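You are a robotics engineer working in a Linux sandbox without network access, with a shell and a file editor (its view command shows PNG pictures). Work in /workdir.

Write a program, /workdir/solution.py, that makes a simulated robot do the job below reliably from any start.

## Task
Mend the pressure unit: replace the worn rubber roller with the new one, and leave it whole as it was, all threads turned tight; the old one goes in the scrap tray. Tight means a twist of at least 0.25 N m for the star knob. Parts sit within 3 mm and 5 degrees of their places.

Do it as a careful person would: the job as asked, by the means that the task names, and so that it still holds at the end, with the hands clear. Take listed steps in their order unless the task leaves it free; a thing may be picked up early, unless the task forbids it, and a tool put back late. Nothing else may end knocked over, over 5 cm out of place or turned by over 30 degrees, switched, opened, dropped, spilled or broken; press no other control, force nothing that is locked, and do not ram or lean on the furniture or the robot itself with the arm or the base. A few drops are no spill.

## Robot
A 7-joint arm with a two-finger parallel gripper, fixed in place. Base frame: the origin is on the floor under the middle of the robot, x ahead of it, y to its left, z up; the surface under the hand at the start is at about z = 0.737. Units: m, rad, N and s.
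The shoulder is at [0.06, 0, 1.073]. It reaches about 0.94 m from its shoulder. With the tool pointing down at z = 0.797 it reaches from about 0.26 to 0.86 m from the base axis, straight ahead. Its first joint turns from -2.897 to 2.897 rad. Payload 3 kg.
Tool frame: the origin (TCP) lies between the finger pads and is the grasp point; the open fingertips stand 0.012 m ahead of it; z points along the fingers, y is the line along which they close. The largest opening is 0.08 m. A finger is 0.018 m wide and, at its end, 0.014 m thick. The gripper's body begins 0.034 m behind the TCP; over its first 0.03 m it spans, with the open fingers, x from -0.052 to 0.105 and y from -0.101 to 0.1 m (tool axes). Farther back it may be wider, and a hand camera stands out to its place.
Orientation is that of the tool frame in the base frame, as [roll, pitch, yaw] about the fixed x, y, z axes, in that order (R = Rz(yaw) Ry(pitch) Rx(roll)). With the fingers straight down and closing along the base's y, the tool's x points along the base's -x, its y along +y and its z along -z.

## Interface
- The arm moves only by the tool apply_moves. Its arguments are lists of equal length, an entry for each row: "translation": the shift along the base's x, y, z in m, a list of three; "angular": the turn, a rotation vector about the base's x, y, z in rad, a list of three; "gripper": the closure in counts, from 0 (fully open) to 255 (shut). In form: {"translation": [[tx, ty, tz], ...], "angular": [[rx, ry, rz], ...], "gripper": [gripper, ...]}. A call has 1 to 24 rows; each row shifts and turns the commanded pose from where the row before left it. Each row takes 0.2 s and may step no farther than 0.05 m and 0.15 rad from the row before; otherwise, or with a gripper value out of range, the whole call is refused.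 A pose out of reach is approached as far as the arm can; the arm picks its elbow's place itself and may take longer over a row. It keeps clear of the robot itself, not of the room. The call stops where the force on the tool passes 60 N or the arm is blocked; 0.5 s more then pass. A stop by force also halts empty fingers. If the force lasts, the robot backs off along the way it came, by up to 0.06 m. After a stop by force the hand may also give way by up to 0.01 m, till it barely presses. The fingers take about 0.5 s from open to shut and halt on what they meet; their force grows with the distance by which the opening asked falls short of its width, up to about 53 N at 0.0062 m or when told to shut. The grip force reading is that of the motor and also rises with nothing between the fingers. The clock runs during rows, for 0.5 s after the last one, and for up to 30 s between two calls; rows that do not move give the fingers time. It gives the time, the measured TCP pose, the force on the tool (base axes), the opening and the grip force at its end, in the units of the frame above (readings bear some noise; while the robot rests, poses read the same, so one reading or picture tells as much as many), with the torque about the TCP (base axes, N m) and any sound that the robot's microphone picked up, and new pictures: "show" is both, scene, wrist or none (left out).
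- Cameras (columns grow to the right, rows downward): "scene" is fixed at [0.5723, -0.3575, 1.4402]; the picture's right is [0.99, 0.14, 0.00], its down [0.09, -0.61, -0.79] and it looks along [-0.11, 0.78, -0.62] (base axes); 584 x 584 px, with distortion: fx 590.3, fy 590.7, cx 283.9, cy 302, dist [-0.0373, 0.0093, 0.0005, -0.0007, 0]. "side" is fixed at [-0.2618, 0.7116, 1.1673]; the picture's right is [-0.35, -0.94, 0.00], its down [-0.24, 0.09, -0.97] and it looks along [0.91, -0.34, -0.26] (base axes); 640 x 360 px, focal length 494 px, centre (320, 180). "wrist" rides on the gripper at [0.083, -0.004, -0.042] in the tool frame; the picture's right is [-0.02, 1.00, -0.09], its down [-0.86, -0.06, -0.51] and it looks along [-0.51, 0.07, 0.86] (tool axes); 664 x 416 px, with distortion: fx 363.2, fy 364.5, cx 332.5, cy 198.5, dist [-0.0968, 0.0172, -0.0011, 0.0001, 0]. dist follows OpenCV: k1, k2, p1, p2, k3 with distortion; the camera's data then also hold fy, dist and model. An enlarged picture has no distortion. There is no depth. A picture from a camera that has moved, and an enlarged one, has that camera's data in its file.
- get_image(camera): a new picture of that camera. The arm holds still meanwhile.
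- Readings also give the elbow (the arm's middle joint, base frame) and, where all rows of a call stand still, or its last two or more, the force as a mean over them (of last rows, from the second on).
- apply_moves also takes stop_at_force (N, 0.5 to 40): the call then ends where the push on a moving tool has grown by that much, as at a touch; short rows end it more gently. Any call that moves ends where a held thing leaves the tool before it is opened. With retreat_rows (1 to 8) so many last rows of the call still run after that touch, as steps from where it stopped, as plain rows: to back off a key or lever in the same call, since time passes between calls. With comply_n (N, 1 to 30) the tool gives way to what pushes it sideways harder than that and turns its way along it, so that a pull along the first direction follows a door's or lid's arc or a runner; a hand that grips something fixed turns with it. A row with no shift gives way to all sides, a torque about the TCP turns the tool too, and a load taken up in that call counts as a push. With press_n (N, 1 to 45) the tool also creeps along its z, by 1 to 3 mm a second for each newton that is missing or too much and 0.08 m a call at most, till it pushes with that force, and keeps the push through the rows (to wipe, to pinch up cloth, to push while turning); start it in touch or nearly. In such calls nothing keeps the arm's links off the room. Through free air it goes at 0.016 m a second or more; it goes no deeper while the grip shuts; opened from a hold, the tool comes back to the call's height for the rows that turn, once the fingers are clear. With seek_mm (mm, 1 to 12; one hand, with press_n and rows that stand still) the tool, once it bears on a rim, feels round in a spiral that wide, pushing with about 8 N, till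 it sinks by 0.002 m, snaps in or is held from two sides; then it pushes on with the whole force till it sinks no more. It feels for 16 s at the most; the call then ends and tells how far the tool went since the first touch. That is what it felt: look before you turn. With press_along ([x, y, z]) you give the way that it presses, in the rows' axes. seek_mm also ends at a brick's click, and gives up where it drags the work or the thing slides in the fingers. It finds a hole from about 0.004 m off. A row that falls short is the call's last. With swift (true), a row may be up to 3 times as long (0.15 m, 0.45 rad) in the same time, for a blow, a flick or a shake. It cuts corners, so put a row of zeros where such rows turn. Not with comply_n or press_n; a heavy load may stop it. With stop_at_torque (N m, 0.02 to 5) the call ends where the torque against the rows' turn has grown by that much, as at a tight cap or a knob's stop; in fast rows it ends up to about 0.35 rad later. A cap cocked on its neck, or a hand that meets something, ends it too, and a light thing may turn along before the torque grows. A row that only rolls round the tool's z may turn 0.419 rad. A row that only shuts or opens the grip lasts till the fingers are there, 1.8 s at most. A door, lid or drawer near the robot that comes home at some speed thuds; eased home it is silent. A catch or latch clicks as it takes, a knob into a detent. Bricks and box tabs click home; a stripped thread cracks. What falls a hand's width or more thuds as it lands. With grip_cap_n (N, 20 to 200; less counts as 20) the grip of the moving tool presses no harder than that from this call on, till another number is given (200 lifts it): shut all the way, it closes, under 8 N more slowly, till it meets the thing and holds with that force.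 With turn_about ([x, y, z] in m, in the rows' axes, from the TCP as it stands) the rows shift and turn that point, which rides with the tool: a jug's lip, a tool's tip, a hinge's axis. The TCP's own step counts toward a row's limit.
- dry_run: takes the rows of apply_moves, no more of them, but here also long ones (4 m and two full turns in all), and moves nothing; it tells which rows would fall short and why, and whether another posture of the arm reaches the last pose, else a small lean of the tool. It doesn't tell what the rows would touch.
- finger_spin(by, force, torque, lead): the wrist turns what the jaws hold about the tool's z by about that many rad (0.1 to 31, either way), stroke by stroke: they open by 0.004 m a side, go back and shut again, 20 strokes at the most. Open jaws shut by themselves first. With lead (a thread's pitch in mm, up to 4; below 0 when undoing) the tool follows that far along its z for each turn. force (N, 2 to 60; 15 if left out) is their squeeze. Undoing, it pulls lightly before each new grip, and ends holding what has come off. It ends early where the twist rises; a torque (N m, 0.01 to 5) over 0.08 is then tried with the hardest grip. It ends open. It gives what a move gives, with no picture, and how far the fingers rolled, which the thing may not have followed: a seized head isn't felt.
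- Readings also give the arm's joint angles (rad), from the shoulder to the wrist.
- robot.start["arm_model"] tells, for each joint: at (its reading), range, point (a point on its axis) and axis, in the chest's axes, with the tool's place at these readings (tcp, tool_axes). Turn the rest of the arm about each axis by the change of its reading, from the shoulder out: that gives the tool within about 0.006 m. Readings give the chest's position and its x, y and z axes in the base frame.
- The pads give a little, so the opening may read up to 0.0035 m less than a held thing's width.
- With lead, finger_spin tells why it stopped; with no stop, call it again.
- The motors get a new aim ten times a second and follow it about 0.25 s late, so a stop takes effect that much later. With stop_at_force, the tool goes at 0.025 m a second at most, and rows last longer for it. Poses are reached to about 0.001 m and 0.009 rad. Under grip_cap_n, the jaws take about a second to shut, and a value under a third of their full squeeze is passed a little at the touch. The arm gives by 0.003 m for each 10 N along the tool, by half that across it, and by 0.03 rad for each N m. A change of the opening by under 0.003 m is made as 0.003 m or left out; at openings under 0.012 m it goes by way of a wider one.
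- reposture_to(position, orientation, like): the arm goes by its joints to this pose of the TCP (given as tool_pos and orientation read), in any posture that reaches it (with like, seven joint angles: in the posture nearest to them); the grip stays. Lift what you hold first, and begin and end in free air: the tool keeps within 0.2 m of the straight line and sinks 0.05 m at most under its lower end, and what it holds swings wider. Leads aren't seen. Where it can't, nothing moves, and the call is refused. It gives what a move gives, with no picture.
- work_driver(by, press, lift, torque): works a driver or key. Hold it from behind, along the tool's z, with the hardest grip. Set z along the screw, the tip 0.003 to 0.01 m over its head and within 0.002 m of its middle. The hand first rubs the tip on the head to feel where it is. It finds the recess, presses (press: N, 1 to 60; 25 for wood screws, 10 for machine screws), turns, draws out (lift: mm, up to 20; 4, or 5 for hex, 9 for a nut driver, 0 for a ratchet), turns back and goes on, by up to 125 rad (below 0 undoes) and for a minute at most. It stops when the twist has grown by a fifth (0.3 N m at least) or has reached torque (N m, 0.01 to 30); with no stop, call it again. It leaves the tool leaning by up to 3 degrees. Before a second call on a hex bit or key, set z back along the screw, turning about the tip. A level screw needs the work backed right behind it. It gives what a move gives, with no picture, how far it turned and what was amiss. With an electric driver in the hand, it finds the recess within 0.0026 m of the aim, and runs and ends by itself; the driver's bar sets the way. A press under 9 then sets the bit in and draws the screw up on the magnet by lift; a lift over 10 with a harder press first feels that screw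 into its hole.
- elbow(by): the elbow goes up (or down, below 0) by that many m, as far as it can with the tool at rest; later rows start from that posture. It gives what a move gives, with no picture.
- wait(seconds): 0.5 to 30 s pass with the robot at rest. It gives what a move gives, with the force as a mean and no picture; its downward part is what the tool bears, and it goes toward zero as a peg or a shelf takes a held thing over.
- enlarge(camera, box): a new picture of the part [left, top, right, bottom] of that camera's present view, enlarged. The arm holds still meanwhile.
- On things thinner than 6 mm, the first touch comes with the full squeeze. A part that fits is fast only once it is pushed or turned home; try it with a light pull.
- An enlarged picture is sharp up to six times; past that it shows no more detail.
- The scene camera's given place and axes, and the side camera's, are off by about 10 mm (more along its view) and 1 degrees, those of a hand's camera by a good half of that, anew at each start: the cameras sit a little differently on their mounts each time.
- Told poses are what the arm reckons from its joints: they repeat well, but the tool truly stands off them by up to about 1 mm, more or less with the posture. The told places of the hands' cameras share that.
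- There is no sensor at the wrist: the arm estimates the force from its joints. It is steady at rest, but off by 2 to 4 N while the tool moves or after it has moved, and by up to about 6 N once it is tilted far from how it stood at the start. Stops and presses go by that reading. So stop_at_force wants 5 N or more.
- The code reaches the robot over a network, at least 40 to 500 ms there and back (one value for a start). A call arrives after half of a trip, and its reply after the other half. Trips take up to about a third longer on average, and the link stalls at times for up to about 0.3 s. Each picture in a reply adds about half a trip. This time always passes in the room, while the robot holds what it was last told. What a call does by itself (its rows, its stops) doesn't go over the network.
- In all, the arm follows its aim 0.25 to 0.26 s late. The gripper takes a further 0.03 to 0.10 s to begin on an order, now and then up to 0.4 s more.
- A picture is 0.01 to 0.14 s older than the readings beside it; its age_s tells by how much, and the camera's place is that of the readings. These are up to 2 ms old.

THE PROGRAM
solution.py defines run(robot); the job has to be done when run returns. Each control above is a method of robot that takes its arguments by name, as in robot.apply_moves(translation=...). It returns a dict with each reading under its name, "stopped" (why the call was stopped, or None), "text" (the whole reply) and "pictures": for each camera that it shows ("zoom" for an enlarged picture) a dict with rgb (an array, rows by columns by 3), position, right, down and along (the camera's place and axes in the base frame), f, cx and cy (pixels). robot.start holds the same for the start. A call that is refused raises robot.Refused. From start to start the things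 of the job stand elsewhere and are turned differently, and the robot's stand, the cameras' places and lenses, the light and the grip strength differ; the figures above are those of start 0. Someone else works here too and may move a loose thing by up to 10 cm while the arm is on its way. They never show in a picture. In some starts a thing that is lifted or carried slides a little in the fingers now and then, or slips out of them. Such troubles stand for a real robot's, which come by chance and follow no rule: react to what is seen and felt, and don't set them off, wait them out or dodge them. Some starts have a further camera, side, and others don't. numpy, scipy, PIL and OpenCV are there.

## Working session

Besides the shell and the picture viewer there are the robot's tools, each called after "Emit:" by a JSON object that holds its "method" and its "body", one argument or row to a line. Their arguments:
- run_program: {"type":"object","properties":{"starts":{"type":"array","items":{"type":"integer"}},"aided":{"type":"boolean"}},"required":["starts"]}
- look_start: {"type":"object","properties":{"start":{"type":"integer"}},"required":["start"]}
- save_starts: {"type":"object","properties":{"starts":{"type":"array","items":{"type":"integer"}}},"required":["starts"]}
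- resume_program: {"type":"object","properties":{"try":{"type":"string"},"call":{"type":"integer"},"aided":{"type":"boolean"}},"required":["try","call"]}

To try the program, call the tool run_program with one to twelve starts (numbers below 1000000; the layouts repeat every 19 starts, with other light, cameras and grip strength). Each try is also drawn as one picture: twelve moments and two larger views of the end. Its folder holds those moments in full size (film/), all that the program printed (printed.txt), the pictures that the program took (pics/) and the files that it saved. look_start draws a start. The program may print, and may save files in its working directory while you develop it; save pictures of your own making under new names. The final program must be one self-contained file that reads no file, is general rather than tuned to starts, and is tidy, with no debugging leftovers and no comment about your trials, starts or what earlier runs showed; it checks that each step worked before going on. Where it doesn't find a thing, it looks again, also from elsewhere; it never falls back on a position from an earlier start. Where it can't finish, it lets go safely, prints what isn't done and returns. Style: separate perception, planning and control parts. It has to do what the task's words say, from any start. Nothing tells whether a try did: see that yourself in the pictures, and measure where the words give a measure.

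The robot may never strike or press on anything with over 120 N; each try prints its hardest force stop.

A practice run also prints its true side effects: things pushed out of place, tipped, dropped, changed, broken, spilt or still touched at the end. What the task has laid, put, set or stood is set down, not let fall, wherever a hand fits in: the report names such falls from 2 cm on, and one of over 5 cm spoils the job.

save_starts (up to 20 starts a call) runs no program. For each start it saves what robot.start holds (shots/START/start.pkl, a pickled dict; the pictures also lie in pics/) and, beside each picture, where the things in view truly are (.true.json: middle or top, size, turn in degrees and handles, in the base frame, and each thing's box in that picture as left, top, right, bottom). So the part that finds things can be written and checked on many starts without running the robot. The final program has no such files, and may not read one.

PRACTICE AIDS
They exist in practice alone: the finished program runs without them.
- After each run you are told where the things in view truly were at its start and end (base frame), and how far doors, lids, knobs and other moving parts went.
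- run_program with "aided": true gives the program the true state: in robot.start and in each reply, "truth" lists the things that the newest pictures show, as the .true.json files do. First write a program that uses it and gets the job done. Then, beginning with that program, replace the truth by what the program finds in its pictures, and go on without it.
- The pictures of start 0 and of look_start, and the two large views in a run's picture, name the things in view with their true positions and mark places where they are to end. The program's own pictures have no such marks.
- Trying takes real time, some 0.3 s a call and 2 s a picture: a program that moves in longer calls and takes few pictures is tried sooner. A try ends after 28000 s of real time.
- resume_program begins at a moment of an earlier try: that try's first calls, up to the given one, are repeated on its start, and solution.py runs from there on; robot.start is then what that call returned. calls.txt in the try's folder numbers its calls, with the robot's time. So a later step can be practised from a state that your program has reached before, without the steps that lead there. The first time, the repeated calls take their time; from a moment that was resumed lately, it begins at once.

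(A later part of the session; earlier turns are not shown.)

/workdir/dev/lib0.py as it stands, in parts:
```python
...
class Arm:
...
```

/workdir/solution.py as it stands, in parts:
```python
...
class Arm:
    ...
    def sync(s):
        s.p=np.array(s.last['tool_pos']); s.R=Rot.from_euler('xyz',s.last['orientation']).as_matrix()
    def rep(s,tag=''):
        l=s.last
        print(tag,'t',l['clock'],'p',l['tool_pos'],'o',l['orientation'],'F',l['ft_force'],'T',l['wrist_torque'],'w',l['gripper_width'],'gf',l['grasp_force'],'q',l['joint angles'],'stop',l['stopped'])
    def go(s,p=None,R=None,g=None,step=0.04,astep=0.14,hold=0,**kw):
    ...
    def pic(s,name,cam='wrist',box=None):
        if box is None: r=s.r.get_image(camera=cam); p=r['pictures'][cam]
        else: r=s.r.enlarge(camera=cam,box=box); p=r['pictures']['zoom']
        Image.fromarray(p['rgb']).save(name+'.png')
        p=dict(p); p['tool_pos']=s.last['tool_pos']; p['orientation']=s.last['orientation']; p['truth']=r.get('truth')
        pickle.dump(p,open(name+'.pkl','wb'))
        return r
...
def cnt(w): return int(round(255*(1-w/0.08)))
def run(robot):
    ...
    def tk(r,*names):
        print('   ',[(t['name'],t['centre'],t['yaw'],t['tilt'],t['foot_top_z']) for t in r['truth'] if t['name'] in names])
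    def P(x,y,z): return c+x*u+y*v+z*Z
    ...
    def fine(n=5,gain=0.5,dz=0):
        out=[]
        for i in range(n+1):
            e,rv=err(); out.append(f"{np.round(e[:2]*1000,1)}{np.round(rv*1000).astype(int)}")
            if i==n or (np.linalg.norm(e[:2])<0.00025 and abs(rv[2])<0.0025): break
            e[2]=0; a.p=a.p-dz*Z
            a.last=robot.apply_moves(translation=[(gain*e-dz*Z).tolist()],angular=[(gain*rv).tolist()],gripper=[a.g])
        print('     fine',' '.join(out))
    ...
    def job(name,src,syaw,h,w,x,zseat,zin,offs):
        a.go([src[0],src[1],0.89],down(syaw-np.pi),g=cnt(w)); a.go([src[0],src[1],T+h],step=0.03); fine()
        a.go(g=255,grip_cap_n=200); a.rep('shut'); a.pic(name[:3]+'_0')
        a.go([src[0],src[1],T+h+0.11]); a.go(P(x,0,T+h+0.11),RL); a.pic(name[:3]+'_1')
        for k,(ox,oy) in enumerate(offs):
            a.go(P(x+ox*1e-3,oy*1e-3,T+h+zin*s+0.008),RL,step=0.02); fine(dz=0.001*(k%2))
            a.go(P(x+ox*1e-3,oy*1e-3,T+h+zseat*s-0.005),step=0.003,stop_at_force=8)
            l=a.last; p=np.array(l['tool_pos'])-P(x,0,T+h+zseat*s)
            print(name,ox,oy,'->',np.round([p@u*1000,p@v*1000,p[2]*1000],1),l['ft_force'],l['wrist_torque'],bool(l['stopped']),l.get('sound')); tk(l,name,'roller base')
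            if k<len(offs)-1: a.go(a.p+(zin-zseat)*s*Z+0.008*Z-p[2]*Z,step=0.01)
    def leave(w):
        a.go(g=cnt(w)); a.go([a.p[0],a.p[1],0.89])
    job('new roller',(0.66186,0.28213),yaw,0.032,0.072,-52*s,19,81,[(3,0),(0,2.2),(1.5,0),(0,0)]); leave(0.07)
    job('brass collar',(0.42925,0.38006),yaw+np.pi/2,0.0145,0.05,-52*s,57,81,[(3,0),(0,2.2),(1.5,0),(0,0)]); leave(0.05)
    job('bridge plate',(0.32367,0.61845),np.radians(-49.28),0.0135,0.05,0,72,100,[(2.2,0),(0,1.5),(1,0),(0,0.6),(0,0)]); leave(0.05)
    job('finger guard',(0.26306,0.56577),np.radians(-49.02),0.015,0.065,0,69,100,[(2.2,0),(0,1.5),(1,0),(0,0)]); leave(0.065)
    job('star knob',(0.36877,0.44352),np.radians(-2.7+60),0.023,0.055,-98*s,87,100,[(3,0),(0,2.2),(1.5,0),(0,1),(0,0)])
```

```bash
cd /workdir; python3 - <<'E'
s=open('solution.py').read()
i=s.index("            a.go(P(x+ox*1e-3,oy*1e-3,T+h+zin*s+0.008)"); j=s.index("            l=a.last; p=")
s=s[:i]+"""            a.go(P(x+ox*1e-3,oy*1e-3,T+h+zin*s+0.003),RL,step=0.02); fine(2,0.6,dz=0.0005)
            t0=a.last['clock']
            a.go(hold=5,press_n=15,seek_mm=3); a.sync()
            print('   dt',round(a.last['clock']-t0,1),a.last['stopped'],[x for x in a.last['text'].split('\\n') if x.split(':')[0] not in ('clock','tool_pos','orientation','ft_force','mean force','wrist_torque','gripper_width','grasp_force','joint angles','elbow','chest position','chest axes','stopped') and 'joints allow' not in x])
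"""+s[j:]
s=s.replace("; fine()\n","; fine(1)\n").replace("[(3,0),(0,2.2),(1.5,0),(0,0)]","[(3,0),(0,1.5),(0,0)]").replace("[(2.2,0),(0,1.5),(1,0),(0,0.6),(0,0)]","[(-2.2,0),(0,1.5),(0,0)]").replace("[(2.2,0),(0,1.5),(1,0),(0,0)]","[(-2.2,0),(0,1.5),(0,0)]").replace("[(3,0),(0,2.2),(1.5,0),(0,1),(0,0)]","[(2.5,0),(0,1.5),(0,0)]")
s=s.replace("; a.pic(name[:3]+'_0')","").replace("; a.pic(name[:3]+'_1')","; a.pic(name[:3]+'_1')")
s+='''
    def turn(deg,dz,n,**kw):
        a.last=robot.apply_moves(translation=[[0,0,dz/n]]*n,angular=[[0,0,np.radians(deg)/n]]*n,gripper=[a.g]*n,**kw); a.rep(f'turn {deg}'); tk(a.last,'star knob')
    turn(-60,0,6,press_n=6,stop_at_torque=0.4)
    for i in range(13):
        a.sync(); a.go(g=cnt(0.046)); turn(180 if i==0 else 180,0,8)
        a.sync(); a.go(P(-98*s,0,a.p[2]))
        a.go(g=255)
        turn(-180,-0.0006,12,stop_at_torque=0.4)
        if a.last['stopped']: break
    for tq in(0.4,0.5,0.6,0.8):
        a.last=robot.wait(seconds=1); a.rep('wait')
        turn(-20,0,10,stop_at_torque=tq); print(a.last['text'][-200:])
    a.sync(); a.go(g=cnt(0.046)); a.rep('open')
'''
open('solution.py','w').write(s)
E
```

```text
(no output)
```

Emit:
{"method": "resume_program", "body": {
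  "try": "005_start0",
  "call": 238,
  "aided": true
}}

```text
start 0: the program ran to its end; ended at 802 s after 185 calls; force stops 0; side effects: pu knob1 on the floor; picture: runs/007_start0/film.png
truly, at the start (base frame, m): new roller middle [0.662, 0.282, 0.755], turned 33.0 degrees; steel roller middle [0.515, 0.443, 0.779], turned -49.0 degrees; steel roller middle [0.544, 0.409, 0.779], turned -49.0 degrees; bridge plate middle [0.51, 0.449, 0.81], turned -49.0 degrees; finger guard middle [0.51, 0.449, 0.81], turned -49.0 degrees; star knob middle [0.45, 0.518, 0.832], turned 87.0 degrees; star knob middle [0.569, 0.38, 0.833], turned -106.0 degrees; worn rubber roller middle [0.478, 0.486, 0.773], turned -49.0 degrees; scrap top [0.758, 0.214, 0.741], turned -55.0 degrees
truly, at the end (base frame, m): new roller middle [0.472, 0.481, 0.773], turned 35.0 degrees; brass collar middle [0.473, 0.481, 0.797], turned -136.0 degrees; steel roller middle [0.512, 0.441, 0.779], turned -45.0 degrees; steel roller middle [0.544, 0.41, 0.779], turned -45.0 degrees; bridge plate middle [0.537, 0.466, 0.81], turned -68.0 degrees; finger guard middle [0.488, 0.617, 0.746], turned 35.0 degrees; star knob middle [-2.66, 1.928, 0.015], turned 165.0 degrees; star knob middle [0.486, 0.31, 0.751], turned -80.0 degrees; worn rubber roller middle [0.758, 0.214, 0.759], turned -49.0 degrees; scrap top [0.758, 0.214, 0.741], turned -55.0 degrees; roller base middle [0.507, 0.447, 0.784], turned -45.0 degrees; roller leaflet middle [0.739, 0.647, 0.87], turned -50.0 degrees; scrap tray middle [0.758, 0.214, 0.751], turned -55.0 degrees
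]
5, 2.07]
elbow: [0.0129, 0.323, 1.077]
joints allow a turn about the tool's z of: [0.0, -5.76]
chest position: [-0.0001, 0.0001, 1.0729]
chest axes: [[1.0, 0.0, 0.0], [0.0, 1.0, 0.0], [0.0, 0.0, 1.0]]
wait t 789.7 p [0.4497, 0.519, 0.8492] o [-3.138, -0.002, 1.318] F [-0.4, 2.0, 0.2] T [-0.21, -0.09, 0.03] w 0.0 gf 37.3 q [1.969, 1.543, -1.515, 1.723, 1.553, 1.515, 2.07] stop None
turn -20 t 792.6 p [0.4498, 0.519, 0.8492] o [-3.138, -0.002, 1.318] F [-0.4, 2.0, 0.1] T [-0.21, -0.1, 0.03] w 0.0 gf 38.0 q [1.969, 1.543, -1.515, 1.723, 1.553, 1.515, 2.07] stop None
    [('star knob', [-2.66, 1.928, 0.015], 165.0, 90, [-0.009, 0.039]), ('star knob', [0.486, 0.31, 0.751], -80.0, 0, [0.737, 0.764])]
5, 2.07]
elbow: [0.0129, 0.323, 1.077]
joints allow a turn about the tool's z of: [0.0, -5.76]
chest position: [-0.0001, 0.0001, 1.0729]
chest axes: [[1.0, 0.0, 0.0], [0.0, 1.0, 0.0], [0.0, 0.0, 1.0]]
wait t 794.2 p [0.4497, 0.519, 0.8492] o [-3.138, -0.002, 1.318] F [-0.5, 2.0, 0.2] T [-0.21, -0.1, 0.03] w 0.0 gf 37.4 q [1.969, 1.543, -1.515, 1.723, 1.553, 1.515, 2.07] stop None
turn -20 t 796.8 p [0.4498, 0.519, 0.8492] o [-3.138, -0.002, 1.318] F [-0.4, 2.1, 0.1] T [-0.22, -0.08, 0.03] w 0.0 gf 37.9 q [1.969, 1.543, -1.515, 1.723, 1.553, 1.515, 2.07] stop None
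    [('star knob', [-2.66, 1.928, 0.015], 165.0, 90, [-0.009, 0.039]), ('star knob', [0.486, 0.31, 0.751], -80.0, 0, [0.737, 0.764])]
5, 2.07]
elbow: [0.0129, 0.323, 1.077]
joints allow a turn about the tool's z of: [0.0, -5.76]
chest position: [-0.0001, 0.0001, 1.0729]
chest axes: [[1.0, 0.0, 0.0], [0.0, 1.0, 0.0], [0.0, 0.0, 1.0]]
wait t 798.5 p [0.4497, 0.519, 0.8492] o [-3.138, -0.002, 1.318] F [-0.5, 2.0, 0.0] T [-0.22, -0.1, 0.03] w 0.0 gf 37.2 q [1.969, 1.543, -1.515, 1.723, 1.553, 1.515, 2.07] stop None
turn -20 t 801.1 p [0.4498, 0.519, 0.8492] o [-3.138, -0.002, 1.318] F [-0.4, 2.0, 0.1] T [-0.21, -0.09, 0.03] w 0.0 gf 37.3 q [1.969, 1.543, -1.515, 1.723, 1.553, 1.515, 2.07] stop None
    [('star knob', [-2.66, 1.928, 0.015], 165.0, 90, [-0.009, 0.039]), ('star knob', [0.486, 0.31, 0.751], -80.0, 0, [0.737, 0.764])]
5, 2.07]
elbow: [0.0129, 0.323, 1.077]
joints allow a turn about the tool's z of: [0.0, -5.76]
chest position: [-0.0001, 0.0001, 1.0729]
chest axes: [[1.0, 0.0, 0.0], [0.0, 1.0, 0.0], [0.0, 0.0, 1.0]]
open t 802.1 p [0.4498, 0.519, 0.8492] o [-3.138, -0.002, 1.318] F [-0.4, 2.0, 0.1] T [-0.21, -0.09, 0.04] w 0.0464 gf 0.0 q [1.969, 1.543, -1.515, 1.723, 1.553, 1.515, 2.07] stop None
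```

```bash
cd /workdir; R=$(ls -d runs/* | tail -1); sed -e 's/star knob/k/g; s/roller base/b/g; s/ q \[[^]]*\]//; s/stop None//' $R/printed.txt | tr -d "'," | tr -s ' ' | sed 's/(k \[0.486 0.31[^)]*)//' | grep -v fine | awk '/^turn 180/{getline;next}1' | cut -c1-250 | head -110
```

```text
shut t 387.3 p [0.6616 0.2817 0.7685] o [-3.14 -0.002 2.291] F [-2.8 1.4 0.8] T [-0.17 -0.42 -0.03] w 0.0493 gf 53.0 
 dt 5.0 stopped in row 6: it sank and bears again or is held from two sides; the commanded pose is now the measured one [the tool went since the first touch: [-0.0003 0.0008 -0.056] stopped in row 6: it sank and bears again or is held from two sides;
new roller 3 0 -> [ 0.6 0.3 -0.4] [0.8 1.4 0.4] [-0.18 0.07 0.02] True None
 [(new roller [0.479 0.486 0.773] 33.0 0 [0.755 0.791]) (b [0.51 0.449 0.784] -49.0 0 [0.737 0.831])]
 dt 4.6 stopped in row 6: it sank and bears again or is held from two sides; the commanded pose is now the measured one [the tool went since the first touch: [-0.0008 -0.0011 -0.0566] stopped in row 6: it sank and bears again or is held from two side
new roller 0 1.5 -> [ 0.2 0. -0.5] [-2.0 0.9 2.1] [-0.1 -0.06 0.06] True None
 [(new roller [0.478 0.486 0.773] 33.0 0 [0.755 0.791]) (b [0.51 0.449 0.784] -49.0 0 [0.737 0.831])]
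 dt 20.0 stopped in row 6: it sank and bears again or is held from two sides; the commanded pose is now the measured one [the tool went since the first touch: [-0.0021 -0.0033 -0.0002] stopped in row 6: it sank and bears again or is held from two sid
new roller 0 0 -> [ 1.6 -3.9 -0.6] [-0.3 2.9 -0.1] [-0.24 -0.05 -0.04] True None
 [(new roller [0.476 0.483 0.773] 32.0 0 [0.755 0.791]) (b [0.509 0.447 0.784] -48.0 0 [0.737 0.831])]
shut t 439.6 p [0.4291 0.38 0.7512] o [3.14 -0.002 -2.426] F [-1.9 -0.1 1.7] T [0.07 -0.05 0.04] w 0.025 gf 52.9 
 dt 5.7 stopped in row 6: it sank and bears again or is held from two sides; the commanded pose is now the measured one [the tool went since the first touch: [-0.0047 -0.0025 -0.0226] stopped in row 6: it sank and bears again or is held from two side
brass collar 3 0 -> [ 1.2 -3.7 -0.7] [-1.0 2.3 1.2] [-0.18 -0.13 -0.07] True None
 [(brass collar [0.477 0.483 0.797] -139.0 0 [0.79 0.804]) (b [0.509 0.447 0.784] -48.0 0 [0.737 0.831])]
 dt 9.4 stopped in row 6: it sank and bears again or is held from two sides; the commanded pose is now the measured one [the tool went since the first touch: [-0.0032 -0.0047 -0.0224] stopped in row 6: it sank and bears again or is held from two side
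brass collar 0 1.5 -> [ 1.3 -3.3 -0.8] [-0.1 0.3 -0.4] [-0.04 -0.11 0.02] True None
 [(brass collar [0.477 0.483 0.797] -139.0 0 [0.79 0.804]) (b [0.509 0.447 0.784] -48.0 0 [0.737 0.831])]
 dt 8.3 stopped in row 6: it sank and bears again or is held from two sides; the commanded pose is now the measured one [the tool went since the first touch: [-0.0023 -0.0044 -0.0225] stopped in row 6: it sank and bears again or is held from two side
brass collar 0 0 -> [ 1.6 -3.4 -1.1] [-2.8 1.3 1.5] [-0.21 -0.16 0.01] True None
 [(brass collar [0.477 0.483 0.797] -139.0 0 [0.79 0.804]) (b [0.509 0.447 0.784] -48.0 0 [0.737 0.831])]
shut t 484.5 p [0.3235 0.6183 0.7504] o [3.14 0.0 2.278] F [-2.1 -0.1 4.4] T [0.13 0.18 0.01] w 0.033 gf 52.5 
 dt 9.3 stopped in row 6: it sank and bears again or is held from two sides; the commanded pose is now the measured one [the tool went since the first touch: [-0.0004 -0.0051 -0.0264] stopped in row 6: it sank and bears again or is held from two side
bridge plate -2.2 0 -> [ 0.7 -2.5 -0.6] [-1.6 -0.1 -0.6] [-0.21 -0.23 0.05] True None
 [(bridge plate [0.509 0.447 0.81] -48.0 0 [0.804 0.816]) (b [0.509 0.447 0.784] -48.0 0 [0.737 0.831])]
 dt 5.3 stopped in row 6: it sank and bears again or is held from two sides; the commanded pose is now the measured one [the tool went since the first touch: [-0.0006 -0.0039 -0.0106] stopped in row 6: it sank and bears again or is held from two side
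bridge plate 0 1.5 -> [ 2.4 -0.8 14.9] [-0.4 0.8 -0.6] [-0.16 -0.27 0.08] True None
 [(bridge plate [0.511 0.447 0.826] -49.0 7 [0.808 0.844]) (b [0.509 0.447 0.784] -48.0 0 [0.737 0.831])]
 dt 8.8 stopped in row 6: it sank and bears again or is held from two sides; the commanded pose is now the measured one [the tool went since the first touch: [0.0029 0.0037 -0.0047] stopped in row 6: it sank and bears again or is held from two sides;
bridge plate 0 0 -> [-1.1 7.7 11.2] [-5.5 -3.7 -1.7] [-0.08 -0.26 -0.36] True None
 [(bridge plate [0.516 0.454 0.821] -53.0 2 [0.815 0.828]) (b [0.506 0.447 0.784] -45.0 0 [0.737 0.831])]
shut t 529.4 p [0.263 0.5658 0.7497] o [3.141 -0.002 2.292] F [-3.1 -0.3 2.3] T [0.13 -0.31 -0.09] w 0.0435 gf 53.0 
 dt 17.8 None [the tool went since the first touch: [0.0021 -0.0009 -0.0004]]
finger guard -2.2 0 -> [-0.1 1.5 16.4] [-2.2 2.3 6.1] [-0.02 0.08 0.01] False None
 [(finger guard [0.511 0.451 0.829] -50.0 3 [0.816 0.842]) (b [0.507 0.447 0.784] -45.0 0 [0.737 0.831])]
 dt 17.9 None [the tool went since the first touch: [-0.0017 -0.004 0.0001]]
finger guard 0 1.5 -> [ 2.2 -2.6 16.7] [-1.7 0.2 7.0] [0.01 -0.2 0.04] False None
 [(finger guard [0.51 0.446 0.829] -49.0 3 [0.816 0.843]) (b [0.507 0.447 0.784] -45.0 0 [0.737 0.831])]
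 dt 17.8 None [the tool went since the first touch: [0.0004 0.0013 0.0001]]
finger guard 0 0 -> [-0.3 1.8 16.1] [-5.3 0.4 7.8] [-0.06 -0.2 0.15] False None
 [(finger guard [0.511 0.451 0.829] -51.0 3 [0.816 0.842]) (b [0.507 0.447 0.784] -45.0 0 [0.737 0.831])]
shut t 606.2 p [0.3686 0.4425 0.7549] o [-3.141 0.003 -2.133] F [-1.2 -0.1 0.1] T [0.09 -0.11 -0.1] w 0.0352 gf 52.6 
 dt 17.0 None [the tool went since the first touch: [0.0003 -0.0028 0.0003]]
k 2.5 0 -> [ 4.8 -1.8 10.3] [0.8 2.9 7.3] [-0.25 -0.11 -0.06] False None
 [(k [0.452 0.513 0.848] -112.0 1 [0.834 0.862])  (b [0.507 0.447 0.784] -45.0 0 [0.737 0.831])]
 dt 17.2 None [the tool went since the first touch: [0.0 0.002 -0.0005]]
k 0 1.5 -> [-1.9 3.5 9.1] [-2.3 1.2 7.7] [0.0 -0.1 -0.07] False None
 [(k [0.452 0.522 0.847] -113.0 1 [0.833 0.86])  (b [0.507 0.447 0.784] -45.0 0 [0.737 0.831])]
 dt 17.0 None [the tool went since the first touch: [-0.0017 0.0012 -0.0002]]
k 0 0 -> [-2.4 -0.1 9.3] [0.0 1.3 8.8] [-0.21 -0.07 -0.08] False None
 [(k [0.449 0.52 0.847] -113.0 2 [0.833 0.861])  (b [0.507 0.447 0.784] -45.0 0 [0.737 0.831])]
turn -60 t 673.9 p [0.4474 0.5191 0.851] o [-3.136 -0.002 1.321] F [-1.3 -0.1 4.1] T [0.05 -0.3 -0.04] w 0.0349 gf 51.7 
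 [(k [0.447 0.519 0.847] -167.0 2 [0.833 0.862]) ]
turn -180 t 682.0 p [0.4504 0.5184 0.8499] o [-3.142 0.006 1.32] F [-1.1 0.5 -1.9] T [0.02 -0.23 0.0] w 0.0 gf 36.6 
 [(k [-1.753 1.681 0.015] -15.0 90 [-0.009 0.04]) ]
turn -180 t 690.1 p [0.45 0.5179 0.85] o [3.14 0.004 1.32] F [-2.8 1.2 -0.4] T [-0.01 -0.4 0.1] w 0.0 gf 40.7 
 [(k [-2.66 1.928 0.015] 165.0 90 [-0.009 0.039]) ]
turn -180 t 698.2 p [0.4501 0.5183 0.8501] o [-3.141 0.002 1.316] F [-0.7 1.1 -1.7] T [-0.08 -0.11 -0.16] w 0.0 gf 40.9 
 [(k [-2.66 1.928 0.015] 165.0 90 [-0.009 0.039]) ]
turn -180 t 706.7 p [0.4505 0.5187 0.8498] o [-3.142 0.002 1.321] F [1.1 2.0 0.9] T [-0.1 -0.02 -0.02] w 0.0 gf 40.7 
 [(k [-2.66 1.928 0.015] 165.0 90 [-0.009 0.039]) ]
turn -180 t 715.5 p [0.4498 0.5183 0.8491] o [-3.14 0.005 1.319] F [-1.6 0.6 0.3] T [0.01 -0.11 -0.12] w 0.0 gf 40.8 
 [(k [-2.66 1.928 0.015] 165.0 90 [-0.009 0.039]) ]
turn -180 t 723.6 p [0.4501 0.5178 0.8499] o [3.14 0.005 1.321] F [-0.1 1.8 0.6] T [-0.19 0.07 -0.05] w 0.0 gf 35.6 
 [(k [-2.66 1.928 0.015] 165.0 90 [-0.009 0.039]) ]
turn -180 t 731.9 p [0.4493 0.5181 0.8494] o [-3.142 0.004 1.318] F [-2.6 1.8 1.4] T [-0.14 -0.28 -0.08] w 0.0 gf 39.1 
 [(k [-2.66 1.928 0.015] 165.0 90 [-0.009 0.039]) ]
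turn -180 t 740.0 p [0.4504 0.5177 0.8495] o [-3.14 0.005 1.323] F [-2.0 -0.6 -1.6] T [0.17 -0.14 -0.12] w 0.0 gf 40.9 
 [(k [-2.66 1.928 0.015] 165.0 90 [-0.009 0.039]) ]
turn -180 t 750.4 p [0.4501 0.5176 0.8493] o [-3.138 0.0 1.323] F [-0.5 0.7 -0.5] T [-0.12 0.05 -0.06] w 0.0 gf 40.3 
 [(k [-2.66 1.928 0.015] 165.0 90 [-0.009 0.039]) ]
turn -180 t 759.0 p [0.4502 0.5176 0.8497] o [-3.139 0.005 1.321] F [-1.3 1.5 -0.7] T [-0.04 0.01 -0.01] w 0.0 gf 37.9 
 [(k [-2.66 1.928 0.015] 165.0 90 [-0.009 0.039]) ]
turn -180 t 767.1 p [0.4496 0.5184 0.8497] o [3.14 0.005 1.319] F [-0.8 1.0 -0.4] T [-0.07 -0.05 -0.08] w 0.0 gf 38.1 
 [(k [-2.66 1.928 0.015] 165.0 90 [-0.009 0.039]) ]
turn -180 t 775.3 p [0.4508 0.5181 0.8498] o [-3.138 -0.003 1.32] F [-0.2 2.1 -1.1] T [-0.12 -0.07 -0.04] w 0.0 gf 41.0 
 [(k [-2.66 1.928 0.015] 165.0 90 [-0.009 0.039]) ]
turn -180 t 783.9 p [0.4501 0.518 0.8493] o [-3.136 -0.002 1.321] F [-1.9 2.5 -0.7] T [-0.15 -0.17 -0.05] w 0.0 gf 37.9 
 [(k [-2.66 1.928 0.015] 165.0 90 [-0.009 0.039]) ]
wait t 785.5 p [0.45 0.5183 0.8496] o [-3.136 -0.002 1.328] F [-1.5 2.5 -1.1] T [-0.23 -0.14 -0.07] w 0.0 gf 37.7 
turn -20 t 788.1 p [0.4498 0.519 0.8492] o [-3.138 -0.002 1.318] F [-0.4 2.0 0.1] T [-0.22 -0.09 0.03] w 0.0 gf 37.9 
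 [(k [-2.66 1.928 0.015] 165.0 90 [-0.009 0.039]) ]
5 2.07]
elbow: [0.0129 0.323 1.077]
joints allow a turn about the tools z of: [0.0 -5.76]
chest position: [-0.0001 0.0001 1.0729]
chest axes: [[1.0 0.0 0.0] [0.0 1.0 0.0] [0.0 0.0 1.0]]
wait t 789.7 p [0.4497 0.519 0.8492] o [-3.138 -0.002 1.318] F [-0.4 2.0 0.2] T [-0.21 -0.09 0.03] w 0.0 gf 37.3 
turn -20 t 792.6 p [0.4498 0.519 0.8492] o [-3.138 -0.002 1.318] F [-0.4 2.0 0.1] T [-0.21 -0.1 0.03] w 0.0 gf 38.0 
 [(k [-2.66 1.928 0.015] 165.0 90 [-0.009 0.039]) ]
5 2.07]
elbow: [0.0129 0.323 1.077]
joints allow a turn about the tools z of: [0.0 -5.76]
chest position: [-0.0001 0.0001 1.0729]
chest axes: [[1.0 0.0 0.0] [0.0 1.0 0.0] [0.0 0.0 1.0]]
wait t 794.2 p [0.4497 0.519 0.8492] o [-3.138 -0.002 1.318] F [-0.5 2.0 0.2] T [-0.21 -0.1 0.03] w 0.0 gf 37.4 
turn -20 t 796.8 p [0.4498 0.519 0.8492] o [-3.138 -0.002 1.318] F [-0.4 2.1 0.1] T [-0.22 -0.08 0.03] w 0.0 gf 37.9 
 [(k [-2.66 1.928 0.015] 165.0 90 [-0.009 0.039]) ]
5 2.07]
elbow: [0.0129 0.323 1.077]
joints allow a turn about the tools z of: [0.0 -5.76]
chest position: [-0.0001 0.0001 1.0729]
chest axes: [[1.0 0.0 0.0] [0.0 1.0 0.0] [0.0 0.0 1.0]]
wait t 798.5 p [0.4497 0.519 0.8492] o [-3.138 -0.002 1.318] F [-0.5 2.0 0.0] T [-0.22 -0.1 0.03] w 0.0 gf 37.2 
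turn -20 t 801.1 p [0.4498 0.519 0.8492] o [-3.138 -0.002 1.318] F [-0.4 2.0 0.1] T [-0.21 -0.09 0.03] w 0.0 gf 37.3 
 [(k [-2.66 1.928 0.015] 165.0 90 [-0.009 0.039]) ]
5 2.07]
elbow: [0.0129 0.323 1.077]
joints allow a turn about the tools z of: [0.0 -5.76]
chest position: [-0.0001 0.0001 1.0729]
chest axes: [[1.0 0.0 0.0] [0.0 1.0 0.0] [0.0 0.0 1.0]]
```

```bash
cd /workdir; tail -1 runs/006_start0/calls.txt; cat dev/lib0.py - > solution.py <<'E'
def cnt(w): return int(round(255*(1-w/0.08)))
def run(robot):
    a=Arm(robot,255); Z=np.array([0,0,1.])
    def rep(tag):
        l=a.last; k=[t for t in l['truth'] if t['name']=='star knob' and t['centre'][1]>0.4]
        print(tag,l['clock'],l['tool_pos'],l['orientation'][2],l['ft_force'],l['wrist_torque'][2],l['gripper_width'],l['joint angles'][6],(l['stopped'] or '')[11:50],[(t['centre'],t['yaw'],t['tilt']) for t in k],[x for x in l['text'].split('\n') if 'sound' in x or 'heard' in x])
    robot.get_image(camera='scene')
    a.go(a.p-0.012*Z,step=0.002,stop_at_force=16); rep('push')
    c=a.p.copy()
    def turn(deg,dz,n,q=False,**kw):
        a.last=robot.apply_moves(translation=[[0,0,dz/n]]*n,angular=[[0,0,np.radians(deg)/n]]*n,gripper=[a.g]*n,**kw); a.sync()
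        if not q: rep(f'turn {deg}')
    turn(60,0,6,press_n=6)
    turn(-180,0,12,press_n=6,stop_at_torque=0.4)
    p=a.p.copy(); a.go(p+0.004*Z,step=0.001,stop_at_force=6); rep('pull'); a.go(p)
    for i in range(14):
        a.go(g=cnt(0.046)); turn(180,0,8,True)
        a.go([c[0],c[1],a.p[2]])
        a.go(g=255)
        if a.last['gripper_width']<0.02: return
        turn(-180,-0.0006,12,stop_at_torque=0.4)
        if a.last['stopped']: break
    print(a.last['stopped'])
    for tq in(0.4,0.5,0.6,0.8):
        a.last=robot.wait(seconds=1); rep('wait')
        a.go(g=cnt(0.046)); rep('open'); turn(60,0,3); a.go(g=255); rep('shut')
        turn(-30,0,15,stop_at_torque=tq)
    a.go(g=cnt(0.046)); rep('open'); print([t for t in a.last['truth'] if 'base' in t['name'] or 'guard' in t['name']])
E
```

```text
460 629.0 s apply_moves
```

Emit:
{"method": "resume_program", "body": {
  "try": "006_start0",
  "call": 460,
  "aided": true
}}

```text
start 0: the program ran to its end; ended at 777 s after 87 calls; force stops 1, the hardest at 63 N; side effects: the hand isn't clear of pu guard; picture: runs/008_start0/film.png
truly, at the start (base frame, m): new roller middle [0.662, 0.282, 0.755], turned 33.0 degrees; steel roller middle [0.515, 0.443, 0.779], turned -49.0 degrees; steel roller middle [0.544, 0.409, 0.779], turned -49.0 degrees; bridge plate middle [0.51, 0.449, 0.81], turned -49.0 degrees; finger guard middle [0.51, 0.449, 0.81], turned -49.0 degrees; star knob middle [0.45, 0.518, 0.832], turned 87.0 degrees; star knob middle [0.569, 0.38, 0.833], turned -106.0 degrees; worn rubber roller middle [0.478, 0.486, 0.773], turned -49.0 degrees; scrap top [0.758, 0.214, 0.741], turned -55.0 degrees
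truly, at the end (base frame, m): new roller middle [0.478, 0.484, 0.773], turned 34.0 degrees; brass collar middle [0.478, 0.485, 0.797], turned -139.0 degrees; steel roller middle [0.514, 0.442, 0.779], turned -49.0 degrees; steel roller middle [0.543, 0.408, 0.779], turned -50.0 degrees; bridge plate middle [0.509, 0.448, 0.81], turned -50.0 degrees; finger guard middle [0.51, 0.448, 0.81], turned -49.0 degrees; star knob middle [0.45, 0.517, 0.832], turned -152.0 degrees; star knob middle [0.486, 0.31, 0.751], turned -80.0 degrees; worn rubber roller middle [0.758, 0.214, 0.759], turned -49.0 degrees; scrap top [0.758, 0.214, 0.741], turned -55.0 degrees; roller base middle [0.509, 0.448, 0.784], turned -50.0 degrees; roller leaflet middle [0.732, 0.642, 0.87], turned -48.0 degrees; scrap tray middle [0.758, 0.214, 0.751], turned -55.0 degrees
  [([0.45, 0.516, 0.832], -129.0, 0)] []
turn -30 752.0 [0.4502, 0.5164, 0.8442] -2.961 [-0.3, 0.0, -0.5] -0.35 0.0339 0.187 row 2: the torque grew by the amount as [([0.45, 0.516, 0.832], -130.0, 0)] []
wait 753.6 [0.4502, 0.5164, 0.8442] -2.957 [0.4, -0.1, -0.5] -0.19 0.0339 0.182  [([0.45, 0.516, 0.832], -130.0, 0)] []
open 754.7 [0.4502, 0.5165, 0.8442] -2.951 [-0.4, -0.3, 0.0] 0.09 0.0461 0.176  [([0.45, 0.516, 0.832], -130.0, 0)] []
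turn 60 755.9 [0.4498, 0.5166, 0.844] -1.897 [-1.5, 0.7, 1.1] -0.1 0.0461 -0.862  [([0.45, 0.516, 0.832], -130.0, 0)] []
shut 756.9 [0.4497, 0.5169, 0.8444] -1.902 [-2.1, -0.5, 2.0] 0.05 0.0339 -0.857  [([0.45, 0.516, 0.832], -130.0, 0)] []
turn -30 758.6 [0.4498, 0.5169, 0.8443] -1.986 [-2.1, -1.5, 1.0] -0.19 0.0339 -0.773 row 4: the torque grew by the amount as [([0.45, 0.516, 0.832], -135.0, 0)] []
wait 760.2 [0.4498, 0.5169, 0.8443] -1.981 [0.1, -0.8, 0.9] -0.2 0.0339 -0.778  [([0.45, 0.516, 0.832], -135.0, 0)] []
open 761.2 [0.4498, 0.5169, 0.8443] -1.972 [-0.9, -1.7, 1.3] -0.09 0.0461 -0.787  [([0.45, 0.516, 0.832], -135.0, 0)] []
turn 60 762.5 [0.45, 0.5176, 0.8442] -0.924 [-1.6, 0.5, 0.6] -0.05 0.0461 -1.798  [([0.45, 0.516, 0.832], -135.0, 0)] []
shut 763.5 [0.4495, 0.5171, 0.8439] -0.93 [-3.0, -0.4, 3.2] -0.07 0.0339 -1.792  [([0.45, 0.516, 0.832], -135.0, 0)] []
turn -30 765.0 [0.4494, 0.5171, 0.8442] -0.996 [-1.9, 0.9, 2.4] -0.27 0.0339 -1.728 row 3: the torque grew by the amount as [([0.45, 0.516, 0.832], -138.0, 0)] []
wait 766.7 [0.4492, 0.517, 0.8441] -0.993 [-4.8, -0.7, 3.5] -0.24 0.0339 -1.73  [([0.45, 0.516, 0.832], -138.0, 0)] []
open 767.9 [0.4491, 0.517, 0.8442] -0.991 [0.2, 0.7, 0.5] 0.04 0.0458 -1.73  [([0.45, 0.516, 0.832], -138.0, 0)] []
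turn 60 769.1 [0.449, 0.5177, 0.8443] 0.068 [-2.1, -0.1, -2.0] -0.04 0.0458 -2.709  [([0.45, 0.516, 0.832], -138.0, 0)] []
shut 770.1 [0.4496, 0.5165, 0.8442] 0.063 [-1.8, -2.9, -1.9] 0.21 0.0339 -2.704  [([0.45, 0.517, 0.832], -138.0, 0)] []
turn -30 776.2 [0.4497, 0.5173, 0.8442] -0.442 [2.2, 3.9, -2.2] 0.68 0.0342 -2.241  [([0.45, 0.517, 0.832], -152.0, 0)] []
open 777.2 [0.4497, 0.5172, 0.8441] -0.47 [-1.2, 2.0, -1.4] 0.01 0.0461 -2.217  [([0.45, 0.517, 0.832], -152.0, 0)] []
[{'name': 'finger guard', 'centre': [0.51, 0.448, 0.81], 'size': [0.216, 0.044, 0.017], 'yaw': -49.0, 'tilt': 0, 'foot_top_z': [0.802, 0.818]}, {'name': 'roller base', 'centre': [0.509, 0.448, 0.784], 'size': [0.224, 0.093, 0.093], 'yaw': -50.0, 'tilt': 0, 'foot_top_z': [0.737, 0.831]}]
```

```bash
cd /workdir; R=$(ls -d runs/* | tail -1); tr -d "'," < $R/printed.txt | head -22 | cut -c1-200
```

```text
push 631.0 [0.4499 0.5173 0.852] 2.29 [-2.8 0.5 0.4] -0.01 0.0342 1.555 row 6: the force on the tool changed by [([0.45 0.517 0.843] -109.0 0)] []
turn 60 632.8 [0.4518 0.5176 0.848] -2.984 [-0.7 -1.1 4.8] -0.92 0.0342 0.649  [([0.45 0.517 0.839] -81.0 0)] []
turn -180 635.2 [0.4346 0.5158 0.8453] 1.396 [3.3 -3.1 1.9] -0.11 0.0342 2.044 row 9: the force on the tool passed its [([0.435 0.517 0.839] 170.0 0)] []
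pull 635.9 [0.4344 0.5162 0.8453] 1.398 [-0.7 -0.7 1.7] -0.04 0.0342 2.049 row 1: the force on the tool changed by [([0.435 0.518 0.839] 170.0 0)] []
turn -180 644.9 [0.4497 0.5186 0.8443] 1.4 [-1.7 4.3 0.6] -0.05 0.0339 2.047  [([0.449 0.515 0.838] -2.0 0)] []
turn -180 653.6 [0.4502 0.5155 0.8446] 1.393 [-0.3 -1.4 0.7] -0.01 0.0339 2.047  [([0.45 0.517 0.837] 178.0 0)] []
turn -180 663.5 [0.45 0.5166 0.8443] 1.395 [-0.5 -3.5 1.4] -0.05 0.0339 2.049  [([0.45 0.517 0.837] -2.0 0)] []
turn -180 672.2 [0.4501 0.5166 0.8448] 1.387 [0.3 -2.2 0.6] 0.01 0.0339 2.051  [([0.45 0.517 0.836] 177.0 0)] []
turn -180 681.9 [0.4499 0.5174 0.8444] 1.391 [0.1 4.1 -1.3] 0.05 0.0339 2.049  [([0.45 0.517 0.836] -3.0 0)] []
turn -180 690.5 [0.4499 0.5163 0.8448] 1.391 [-2.2 -2.8 0.6] -0.05 0.0342 2.047  [([0.45 0.517 0.835] 177.0 0)] []
turn -180 699.2 [0.45 0.5167 0.8447] 1.393 [-1.3 -2.9 -0.2] -0.07 0.0342 2.044  [([0.45 0.517 0.835] -3.0 0)] []
turn -180 708.9 [0.4504 0.5166 0.8445] 1.389 [-2.6 -0.3 0.3] 0.01 0.0339 2.049  [([0.45 0.517 0.834] 177.0 0)] []
turn -180 717.5 [0.4504 0.5165 0.8444] 1.39 [0.1 -2.1 -0.8] 0.06 0.0339 2.046  [([0.45 0.517 0.833] -4.0 0)] []
turn -180 726.5 [0.4507 0.517 0.8446] 1.396 [0.1 0.5 -0.9] -0.07 0.0339 2.039  [([0.45 0.517 0.833] 176.0 0)] []
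turn -180 736.1 [0.4502 0.5174 0.8439] 1.395 [-1.9 3.7 -5.2] -0.01 0.0339 2.039  [([0.45 0.516 0.832] -3.0 0)] []
turn -180 745.4 [0.4498 0.5169 0.8446] 2.283 [-2.0 3.2 -1.3] -0.31 0.0339 1.192 row 10: the torque grew by the amount a [([0.45 0.516 0.832] -130.0 0)] []
stopped in row 10: the torque grew by the amount asked; the commanded pose is now the measured one
wait 747.0 [0.4497 0.5168 0.8446] 2.288 [-4.7 2.2 -0.4] -0.13 0.0339 1.185  [([0.45 0.516 0.832] -130.0 0)] []
open 748.3 [0.4499 0.5166 0.8446] 2.29 [-1.2 2.9 -0.8] 0.09 0.0461 1.183  [([0.45 0.516 0.832] -130.0 0)] []
turn 60 749.5 [0.4503 0.5163 0.8442] -2.941 [-0.8 -0.9 0.2] -0.07 0.0461 0.164  [([0.45 0.516 0.832] -130.0 0)] []
shut 751.0 [0.4502 0.5165 0.8442] -2.946 [-0.6 -1.3 -0.1] 0.03 0.0339 0.169  [([0.45 0.516 0.832] -129.0 0)] []
turn -30 752.0 [0.4502 0.5164 0.8442] -2.961 [-0.3 0.0 -0.5] -0.35 0.0339 0.187 row 2: the torque grew by the amount as [([0.45 0.516 0.832] -130.0 0)] []
```

```bash
cd /workdir; cat dev/lib0.py - > solution.py <<'E'
def cnt(w): return int(round(255*(1-w/0.08)))
def run(robot):
    a=Arm(robot,255); Z=np.array([0,0,1.])
    def rep(tag):
        l=a.last; k=[t for t in l['truth'] if t['name']=='star knob' and t['centre'][1]>0.4]
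        print(tag,l['tool_pos'],round(np.degrees(l['orientation'][2])),l['ft_force'],l['wrist_torque'][2],l['gripper_width'],l['joint angles'][6],(l['stopped'] or '')[11:30],[(t['centre'],t['yaw'],t['tilt']) for t in k],[x for x in l['text'].split('\n') if 'sound' in x or 'heard' in x])
    robot.get_image(camera='scene')
    def turn(deg,dz,n,q=False,**kw):
        a.last=robot.apply_moves(translation=[[0,0,dz/n]]*n,angular=[[0,0,np.radians(deg)/n]]*n,gripper=[a.g]*n,**kw); a.sync()
        if not q: rep(f'turn {deg}')
    def to(p):
        a.sync(); a.go(p); 
    rep('start')
    a.go(a.p+0.03*Z); turn(200,0,12)
    a.pic('kn'); a.pic('knz','wrist',[230,200,430,416])
    for k,(dx,dy) in enumerate([(0,0),(1,0),(0,1),(0,-1),(-1,0)]):
        to([0.4503+dx*1e-3,0.5172+dy*1e-3,0.858]); rep('over')
        a.go(a.p-0.014*Z,step=0.002,stop_at_force=12); rep(' push')
        a.go(hold=8,press_n=8); a.sync(); rep(' press')
        if k<4: a.go(a.p+0.012*Z,step=0.003,stop_at_force=10); rep(' up')
    for d in(20,20,-40,-40,-40,-40): turn(d,0,4,press_n=6,stop_at_torque=0.6)
    p=a.p.copy(); a.go(p+0.004*Z,step=0.001,stop_at_force=6); rep('pull'); to(p)
    for d in(40,40,40,40): turn(d,0,4,press_n=6,stop_at_torque=0.6)
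    p=a.p.copy(); a.go(p+0.004*Z,step=0.001,stop_at_force=6); rep('pull')
E
```

```text
(no output)
```

Emit:
{"method": "resume_program", "body": {
  "try": "006_start0",
  "call": 460,
  "aided": true
}}

```text
start 0: the program ran to its end; ended at 685 s after 37 calls; force stops 0; side effects: pu knob1 is still touched; pu knob1 was turned back after it was tightened; picture: runs/009_start0/film.png
truly, at the start (base frame, m): new roller middle [0.662, 0.282, 0.755], turned 33.0 degrees; steel roller middle [0.515, 0.443, 0.779], turned -49.0 degrees; steel roller middle [0.544, 0.409, 0.779], turned -49.0 degrees; bridge plate middle [0.51, 0.449, 0.81], turned -49.0 degrees; finger guard middle [0.51, 0.449, 0.81], turned -49.0 degrees; star knob middle [0.45, 0.518, 0.832], turned 87.0 degrees; star knob middle [0.569, 0.38, 0.833], turned -106.0 degrees; worn rubber roller middle [0.478, 0.486, 0.773], turned -49.0 degrees; scrap top [0.758, 0.214, 0.741], turned -55.0 degrees
truly, at the end (base frame, m): new roller middle [0.478, 0.484, 0.773], turned 35.0 degrees; steel roller middle [0.515, 0.443, 0.779], turned -48.0 degrees; steel roller middle [0.545, 0.409, 0.779], turned -48.0 degrees; bridge plate middle [0.51, 0.448, 0.81], turned -48.0 degrees; finger guard middle [0.51, 0.449, 0.81], turned -48.0 degrees; star knob middle [0.449, 0.516, 0.839], turned 99.0 degrees; star knob middle [0.486, 0.31, 0.751], turned -80.0 degrees; worn rubber roller middle [0.758, 0.214, 0.759], turned -49.0 degrees; scrap top [0.758, 0.214, 0.741], turned -55.0 degrees; roller base middle [0.51, 0.448, 0.784], turned -48.0 degrees; roller leaflet middle [0.732, 0.642, 0.87], turned -48.0 degrees; scrap tray middle [0.758, 0.214, 0.751], turned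 -55.0 degrees
9 [-1.4, -1.1, 0.1] 0.06 0.0342 -1.607 row 7: the force on [([0.452, 0.518, 0.844], 91.0, 0)] []
 press [0.4513, 0.5184, 0.8532] -29 [-1.0, -2.9, 8.0] 0.07 0.0342 -1.604  [([0.452, 0.518, 0.844], 91.0, 0)] []
 up [0.4514, 0.5185, 0.8603] -29 [0.1, 0.5, -2.3] -0.04 0.0342 -1.607  [([0.452, 0.518, 0.851], 91.0, 0)] []
over [0.4498, 0.5154, 0.8579] -29 [0.5, -0.5, 0.4] 0.03 0.0342 -1.607  [([0.45, 0.515, 0.849], 91.0, 0)] []
 push [0.4486, 0.5163, 0.8483] -29 [-5.8, -0.8, 9.5] 0.02 0.0342 -1.602  [([0.449, 0.516, 0.839], 91.0, 0)] []
 press [0.4486, 0.5163, 0.8483] -29 [-5.2, 0.0, 7.7] 0.03 0.0342 -1.602  [([0.449, 0.516, 0.839], 91.0, 0)] []
 up [0.4502, 0.5151, 0.8568] -29 [-1.2, 0.1, -1.5] -0.09 0.0342 -1.606  [([0.451, 0.515, 0.848], 91.0, 0)] []
over [0.449, 0.5182, 0.8582] -29 [-0.9, -0.6, -1.9] -0.02 0.0342 -1.602  [([0.45, 0.518, 0.849], 91.0, 0)] []
 push [0.4487, 0.5178, 0.8524] -29 [-1.6, -2.7, 4.1] -0.06 0.0342 -1.597 row 8: the force on [([0.449, 0.517, 0.843], 91.0, 0)] []
 press [0.4486, 0.517, 0.8517] -29 [-2.3, -4.1, 7.5] -0.07 0.0342 -1.597  [([0.449, 0.517, 0.843], 91.0, 0)] []
turn 20 [0.4479, 0.5166, 0.8482] -15 [-0.9, -0.6, 1.4] -0.11 0.0342 -1.819 row 4: the torque g [([0.449, 0.516, 0.839], 100.0, 0)] []
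turn 20 [0.4488, 0.5166, 0.8482] -12 [0.7, 1.7, 1.7] -0.08 0.0339 -1.868 row 3: the torque g [([0.449, 0.516, 0.839], 99.0, 0)] []
turn -40 [0.4489, 0.5168, 0.8481] -51 [3.0, 0.9, 4.7] -0.05 0.0339 -1.237  [([0.449, 0.516, 0.839], 59.0, 0)] []
turn -40 [0.4491, 0.5169, 0.848] -91 [1.3, -0.7, 6.9] -0.09 0.0339 -0.606  [([0.449, 0.516, 0.839], 20.0, 0)] []
turn -40 [0.4496, 0.5166, 0.8477] -131 [0.4, -1.3, 4.9] -0.07 0.0339 0.028  [([0.449, 0.516, 0.839], -21.0, 0)] []
turn -40 [0.4497, 0.5164, 0.8476] -171 [0.1, -1.1, 6.1] -0.02 0.0339 0.661  [([0.449, 0.516, 0.838], -61.0, 0)] []
pull [0.4497, 0.5164, 0.8476] -171 [2.3, 1.8, -1.6] -0.05 0.0339 0.661  [([0.449, 0.516, 0.838], -61.0, 0)] []
turn 40 [0.4496, 0.5166, 0.8477] -132 [2.3, -0.2, 5.1] 0.01 0.0339 0.047  [([0.449, 0.516, 0.839], -21.0, 0)] []
turn 40 [0.4493, 0.5167, 0.8479] -91 [1.6, -0.2, 7.5] -0.02 0.0339 -0.579  [([0.449, 0.516, 0.839], 19.0, 0)] []
turn 40 [0.4487, 0.5166, 0.848] -51 [1.4, -1.4, 4.0] 0.08 0.0339 -1.203  [([0.449, 0.516, 0.839], 59.0, 0)] []
turn 40 [0.4486, 0.5164, 0.8481] -12 [2.3, 0.4, 4.4] -0.14 0.0339 -1.82  [([0.449, 0.516, 0.839], 99.0, 0)] []
pull [0.4486, 0.5164, 0.8481] -12 [3.8, 2.5, -1.2] -0.12 0.0339 -1.82  [([0.449, 0.516, 0.839], 99.0, 0)] []
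```

```bash
cd /workdir; R=$(ls -d runs/* | tail -1); tr -d "'," < $R/printed.txt | head -24 | cut -c1-200
```

```text
start [0.4503 0.5179 0.8526] 131 [-3.5 0.6 -0.2] 0.08 0.0342 1.555 row 6: the force on [([0.45 0.518 0.843] -109.0 0)] []
turn 200 [0.4502 0.518 0.8831] -29 [-0.5 1.0 -0.9] -0.13 0.0342 -1.616  [([0.451 0.518 0.874] 90.0 0)] []
over [0.4506 0.5172 0.8583] -29 [-0.8 1.3 -0.3] -0.05 0.0342 -1.614  [([0.451 0.517 0.849] 91.0 0)] []
 push [0.4493 0.517 0.8517] -29 [-3.7 -0.3 2.0] -0.02 0.0342 -1.611 row 7: the force on [([0.45 0.517 0.842] 91.0 0)] []
 press [0.4494 0.5171 0.8518] -29 [-5.3 -2.3 7.6] -0.02 0.0342 -1.613  [([0.45 0.517 0.842] 91.0 0)] []
 up [0.4505 0.5176 0.8613] -29 [-1.8 1.3 -0.4] -0.06 0.0342 -1.613  [([0.451 0.517 0.852] 91.0 0)] []
over [0.4516 0.5168 0.8577] -29 [-1.0 0.5 0.3] -0.02 0.0342 -1.614  [([0.452 0.516 0.848] 91.0 0)] []
 push [0.4516 0.517 0.8533] -29 [-1.6 1.0 2.2] 0.01 0.0342 -1.611 row 7: the force on [([0.452 0.517 0.844] 91.0 0)] []
 press [0.4517 0.5172 0.8533] -29 [-0.9 -0.4 8.3] 0.01 0.0342 -1.609  [([0.452 0.517 0.844] 91.0 0)] []
 up [0.4505 0.5169 0.8615] -29 [-0.8 -0.1 -2.2] -0.1 0.0342 -1.611  [([0.451 0.517 0.852] 91.0 0)] []
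over [0.4507 0.5178 0.8589] -29 [-1.0 0.1 -1.6] -0.07 0.0342 -1.609  [([0.451 0.518 0.85] 91.0 0)] []
 push [0.4511 0.5181 0.8532] -29 [-1.4 -1.1 0.1] 0.06 0.0342 -1.607 row 7: the force on [([0.452 0.518 0.844] 91.0 0)] []
 press [0.4513 0.5184 0.8532] -29 [-1.0 -2.9 8.0] 0.07 0.0342 -1.604  [([0.452 0.518 0.844] 91.0 0)] []
 up [0.4514 0.5185 0.8603] -29 [0.1 0.5 -2.3] -0.04 0.0342 -1.607  [([0.452 0.518 0.851] 91.0 0)] []
over [0.4498 0.5154 0.8579] -29 [0.5 -0.5 0.4] 0.03 0.0342 -1.607  [([0.45 0.515 0.849] 91.0 0)] []
 push [0.4486 0.5163 0.8483] -29 [-5.8 -0.8 9.5] 0.02 0.0342 -1.602  [([0.449 0.516 0.839] 91.0 0)] []
 press [0.4486 0.5163 0.8483] -29 [-5.2 0.0 7.7] 0.03 0.0342 -1.602  [([0.449 0.516 0.839] 91.0 0)] []
 up [0.4502 0.5151 0.8568] -29 [-1.2 0.1 -1.5] -0.09 0.0342 -1.606  [([0.451 0.515 0.848] 91.0 0)] []
over [0.449 0.5182 0.8582] -29 [-0.9 -0.6 -1.9] -0.02 0.0342 -1.602  [([0.45 0.518 0.849] 91.0 0)] []
 push [0.4487 0.5178 0.8524] -29 [-1.6 -2.7 4.1] -0.06 0.0342 -1.597 row 8: the force on [([0.449 0.517 0.843] 91.0 0)] []
 press [0.4486 0.517 0.8517] -29 [-2.3 -4.1 7.5] -0.07 0.0342 -1.597  [([0.449 0.517 0.843] 91.0 0)] []
turn 20 [0.4479 0.5166 0.8482] -15 [-0.9 -0.6 1.4] -0.11 0.0342 -1.819 row 4: the torque g [([0.449 0.516 0.839] 100.0 0)] []
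turn 20 [0.4488 0.5166 0.8482] -12 [0.7 1.7 1.7] -0.08 0.0339 -1.868 row 3: the torque g [([0.449 0.516 0.839] 99.0 0)] []
turn -40 [0.4489 0.5168 0.8481] -51 [3.0 0.9 4.7] -0.05 0.0339 -1.237  [([0.449 0.516 0.839] 59.0 0)] []
```

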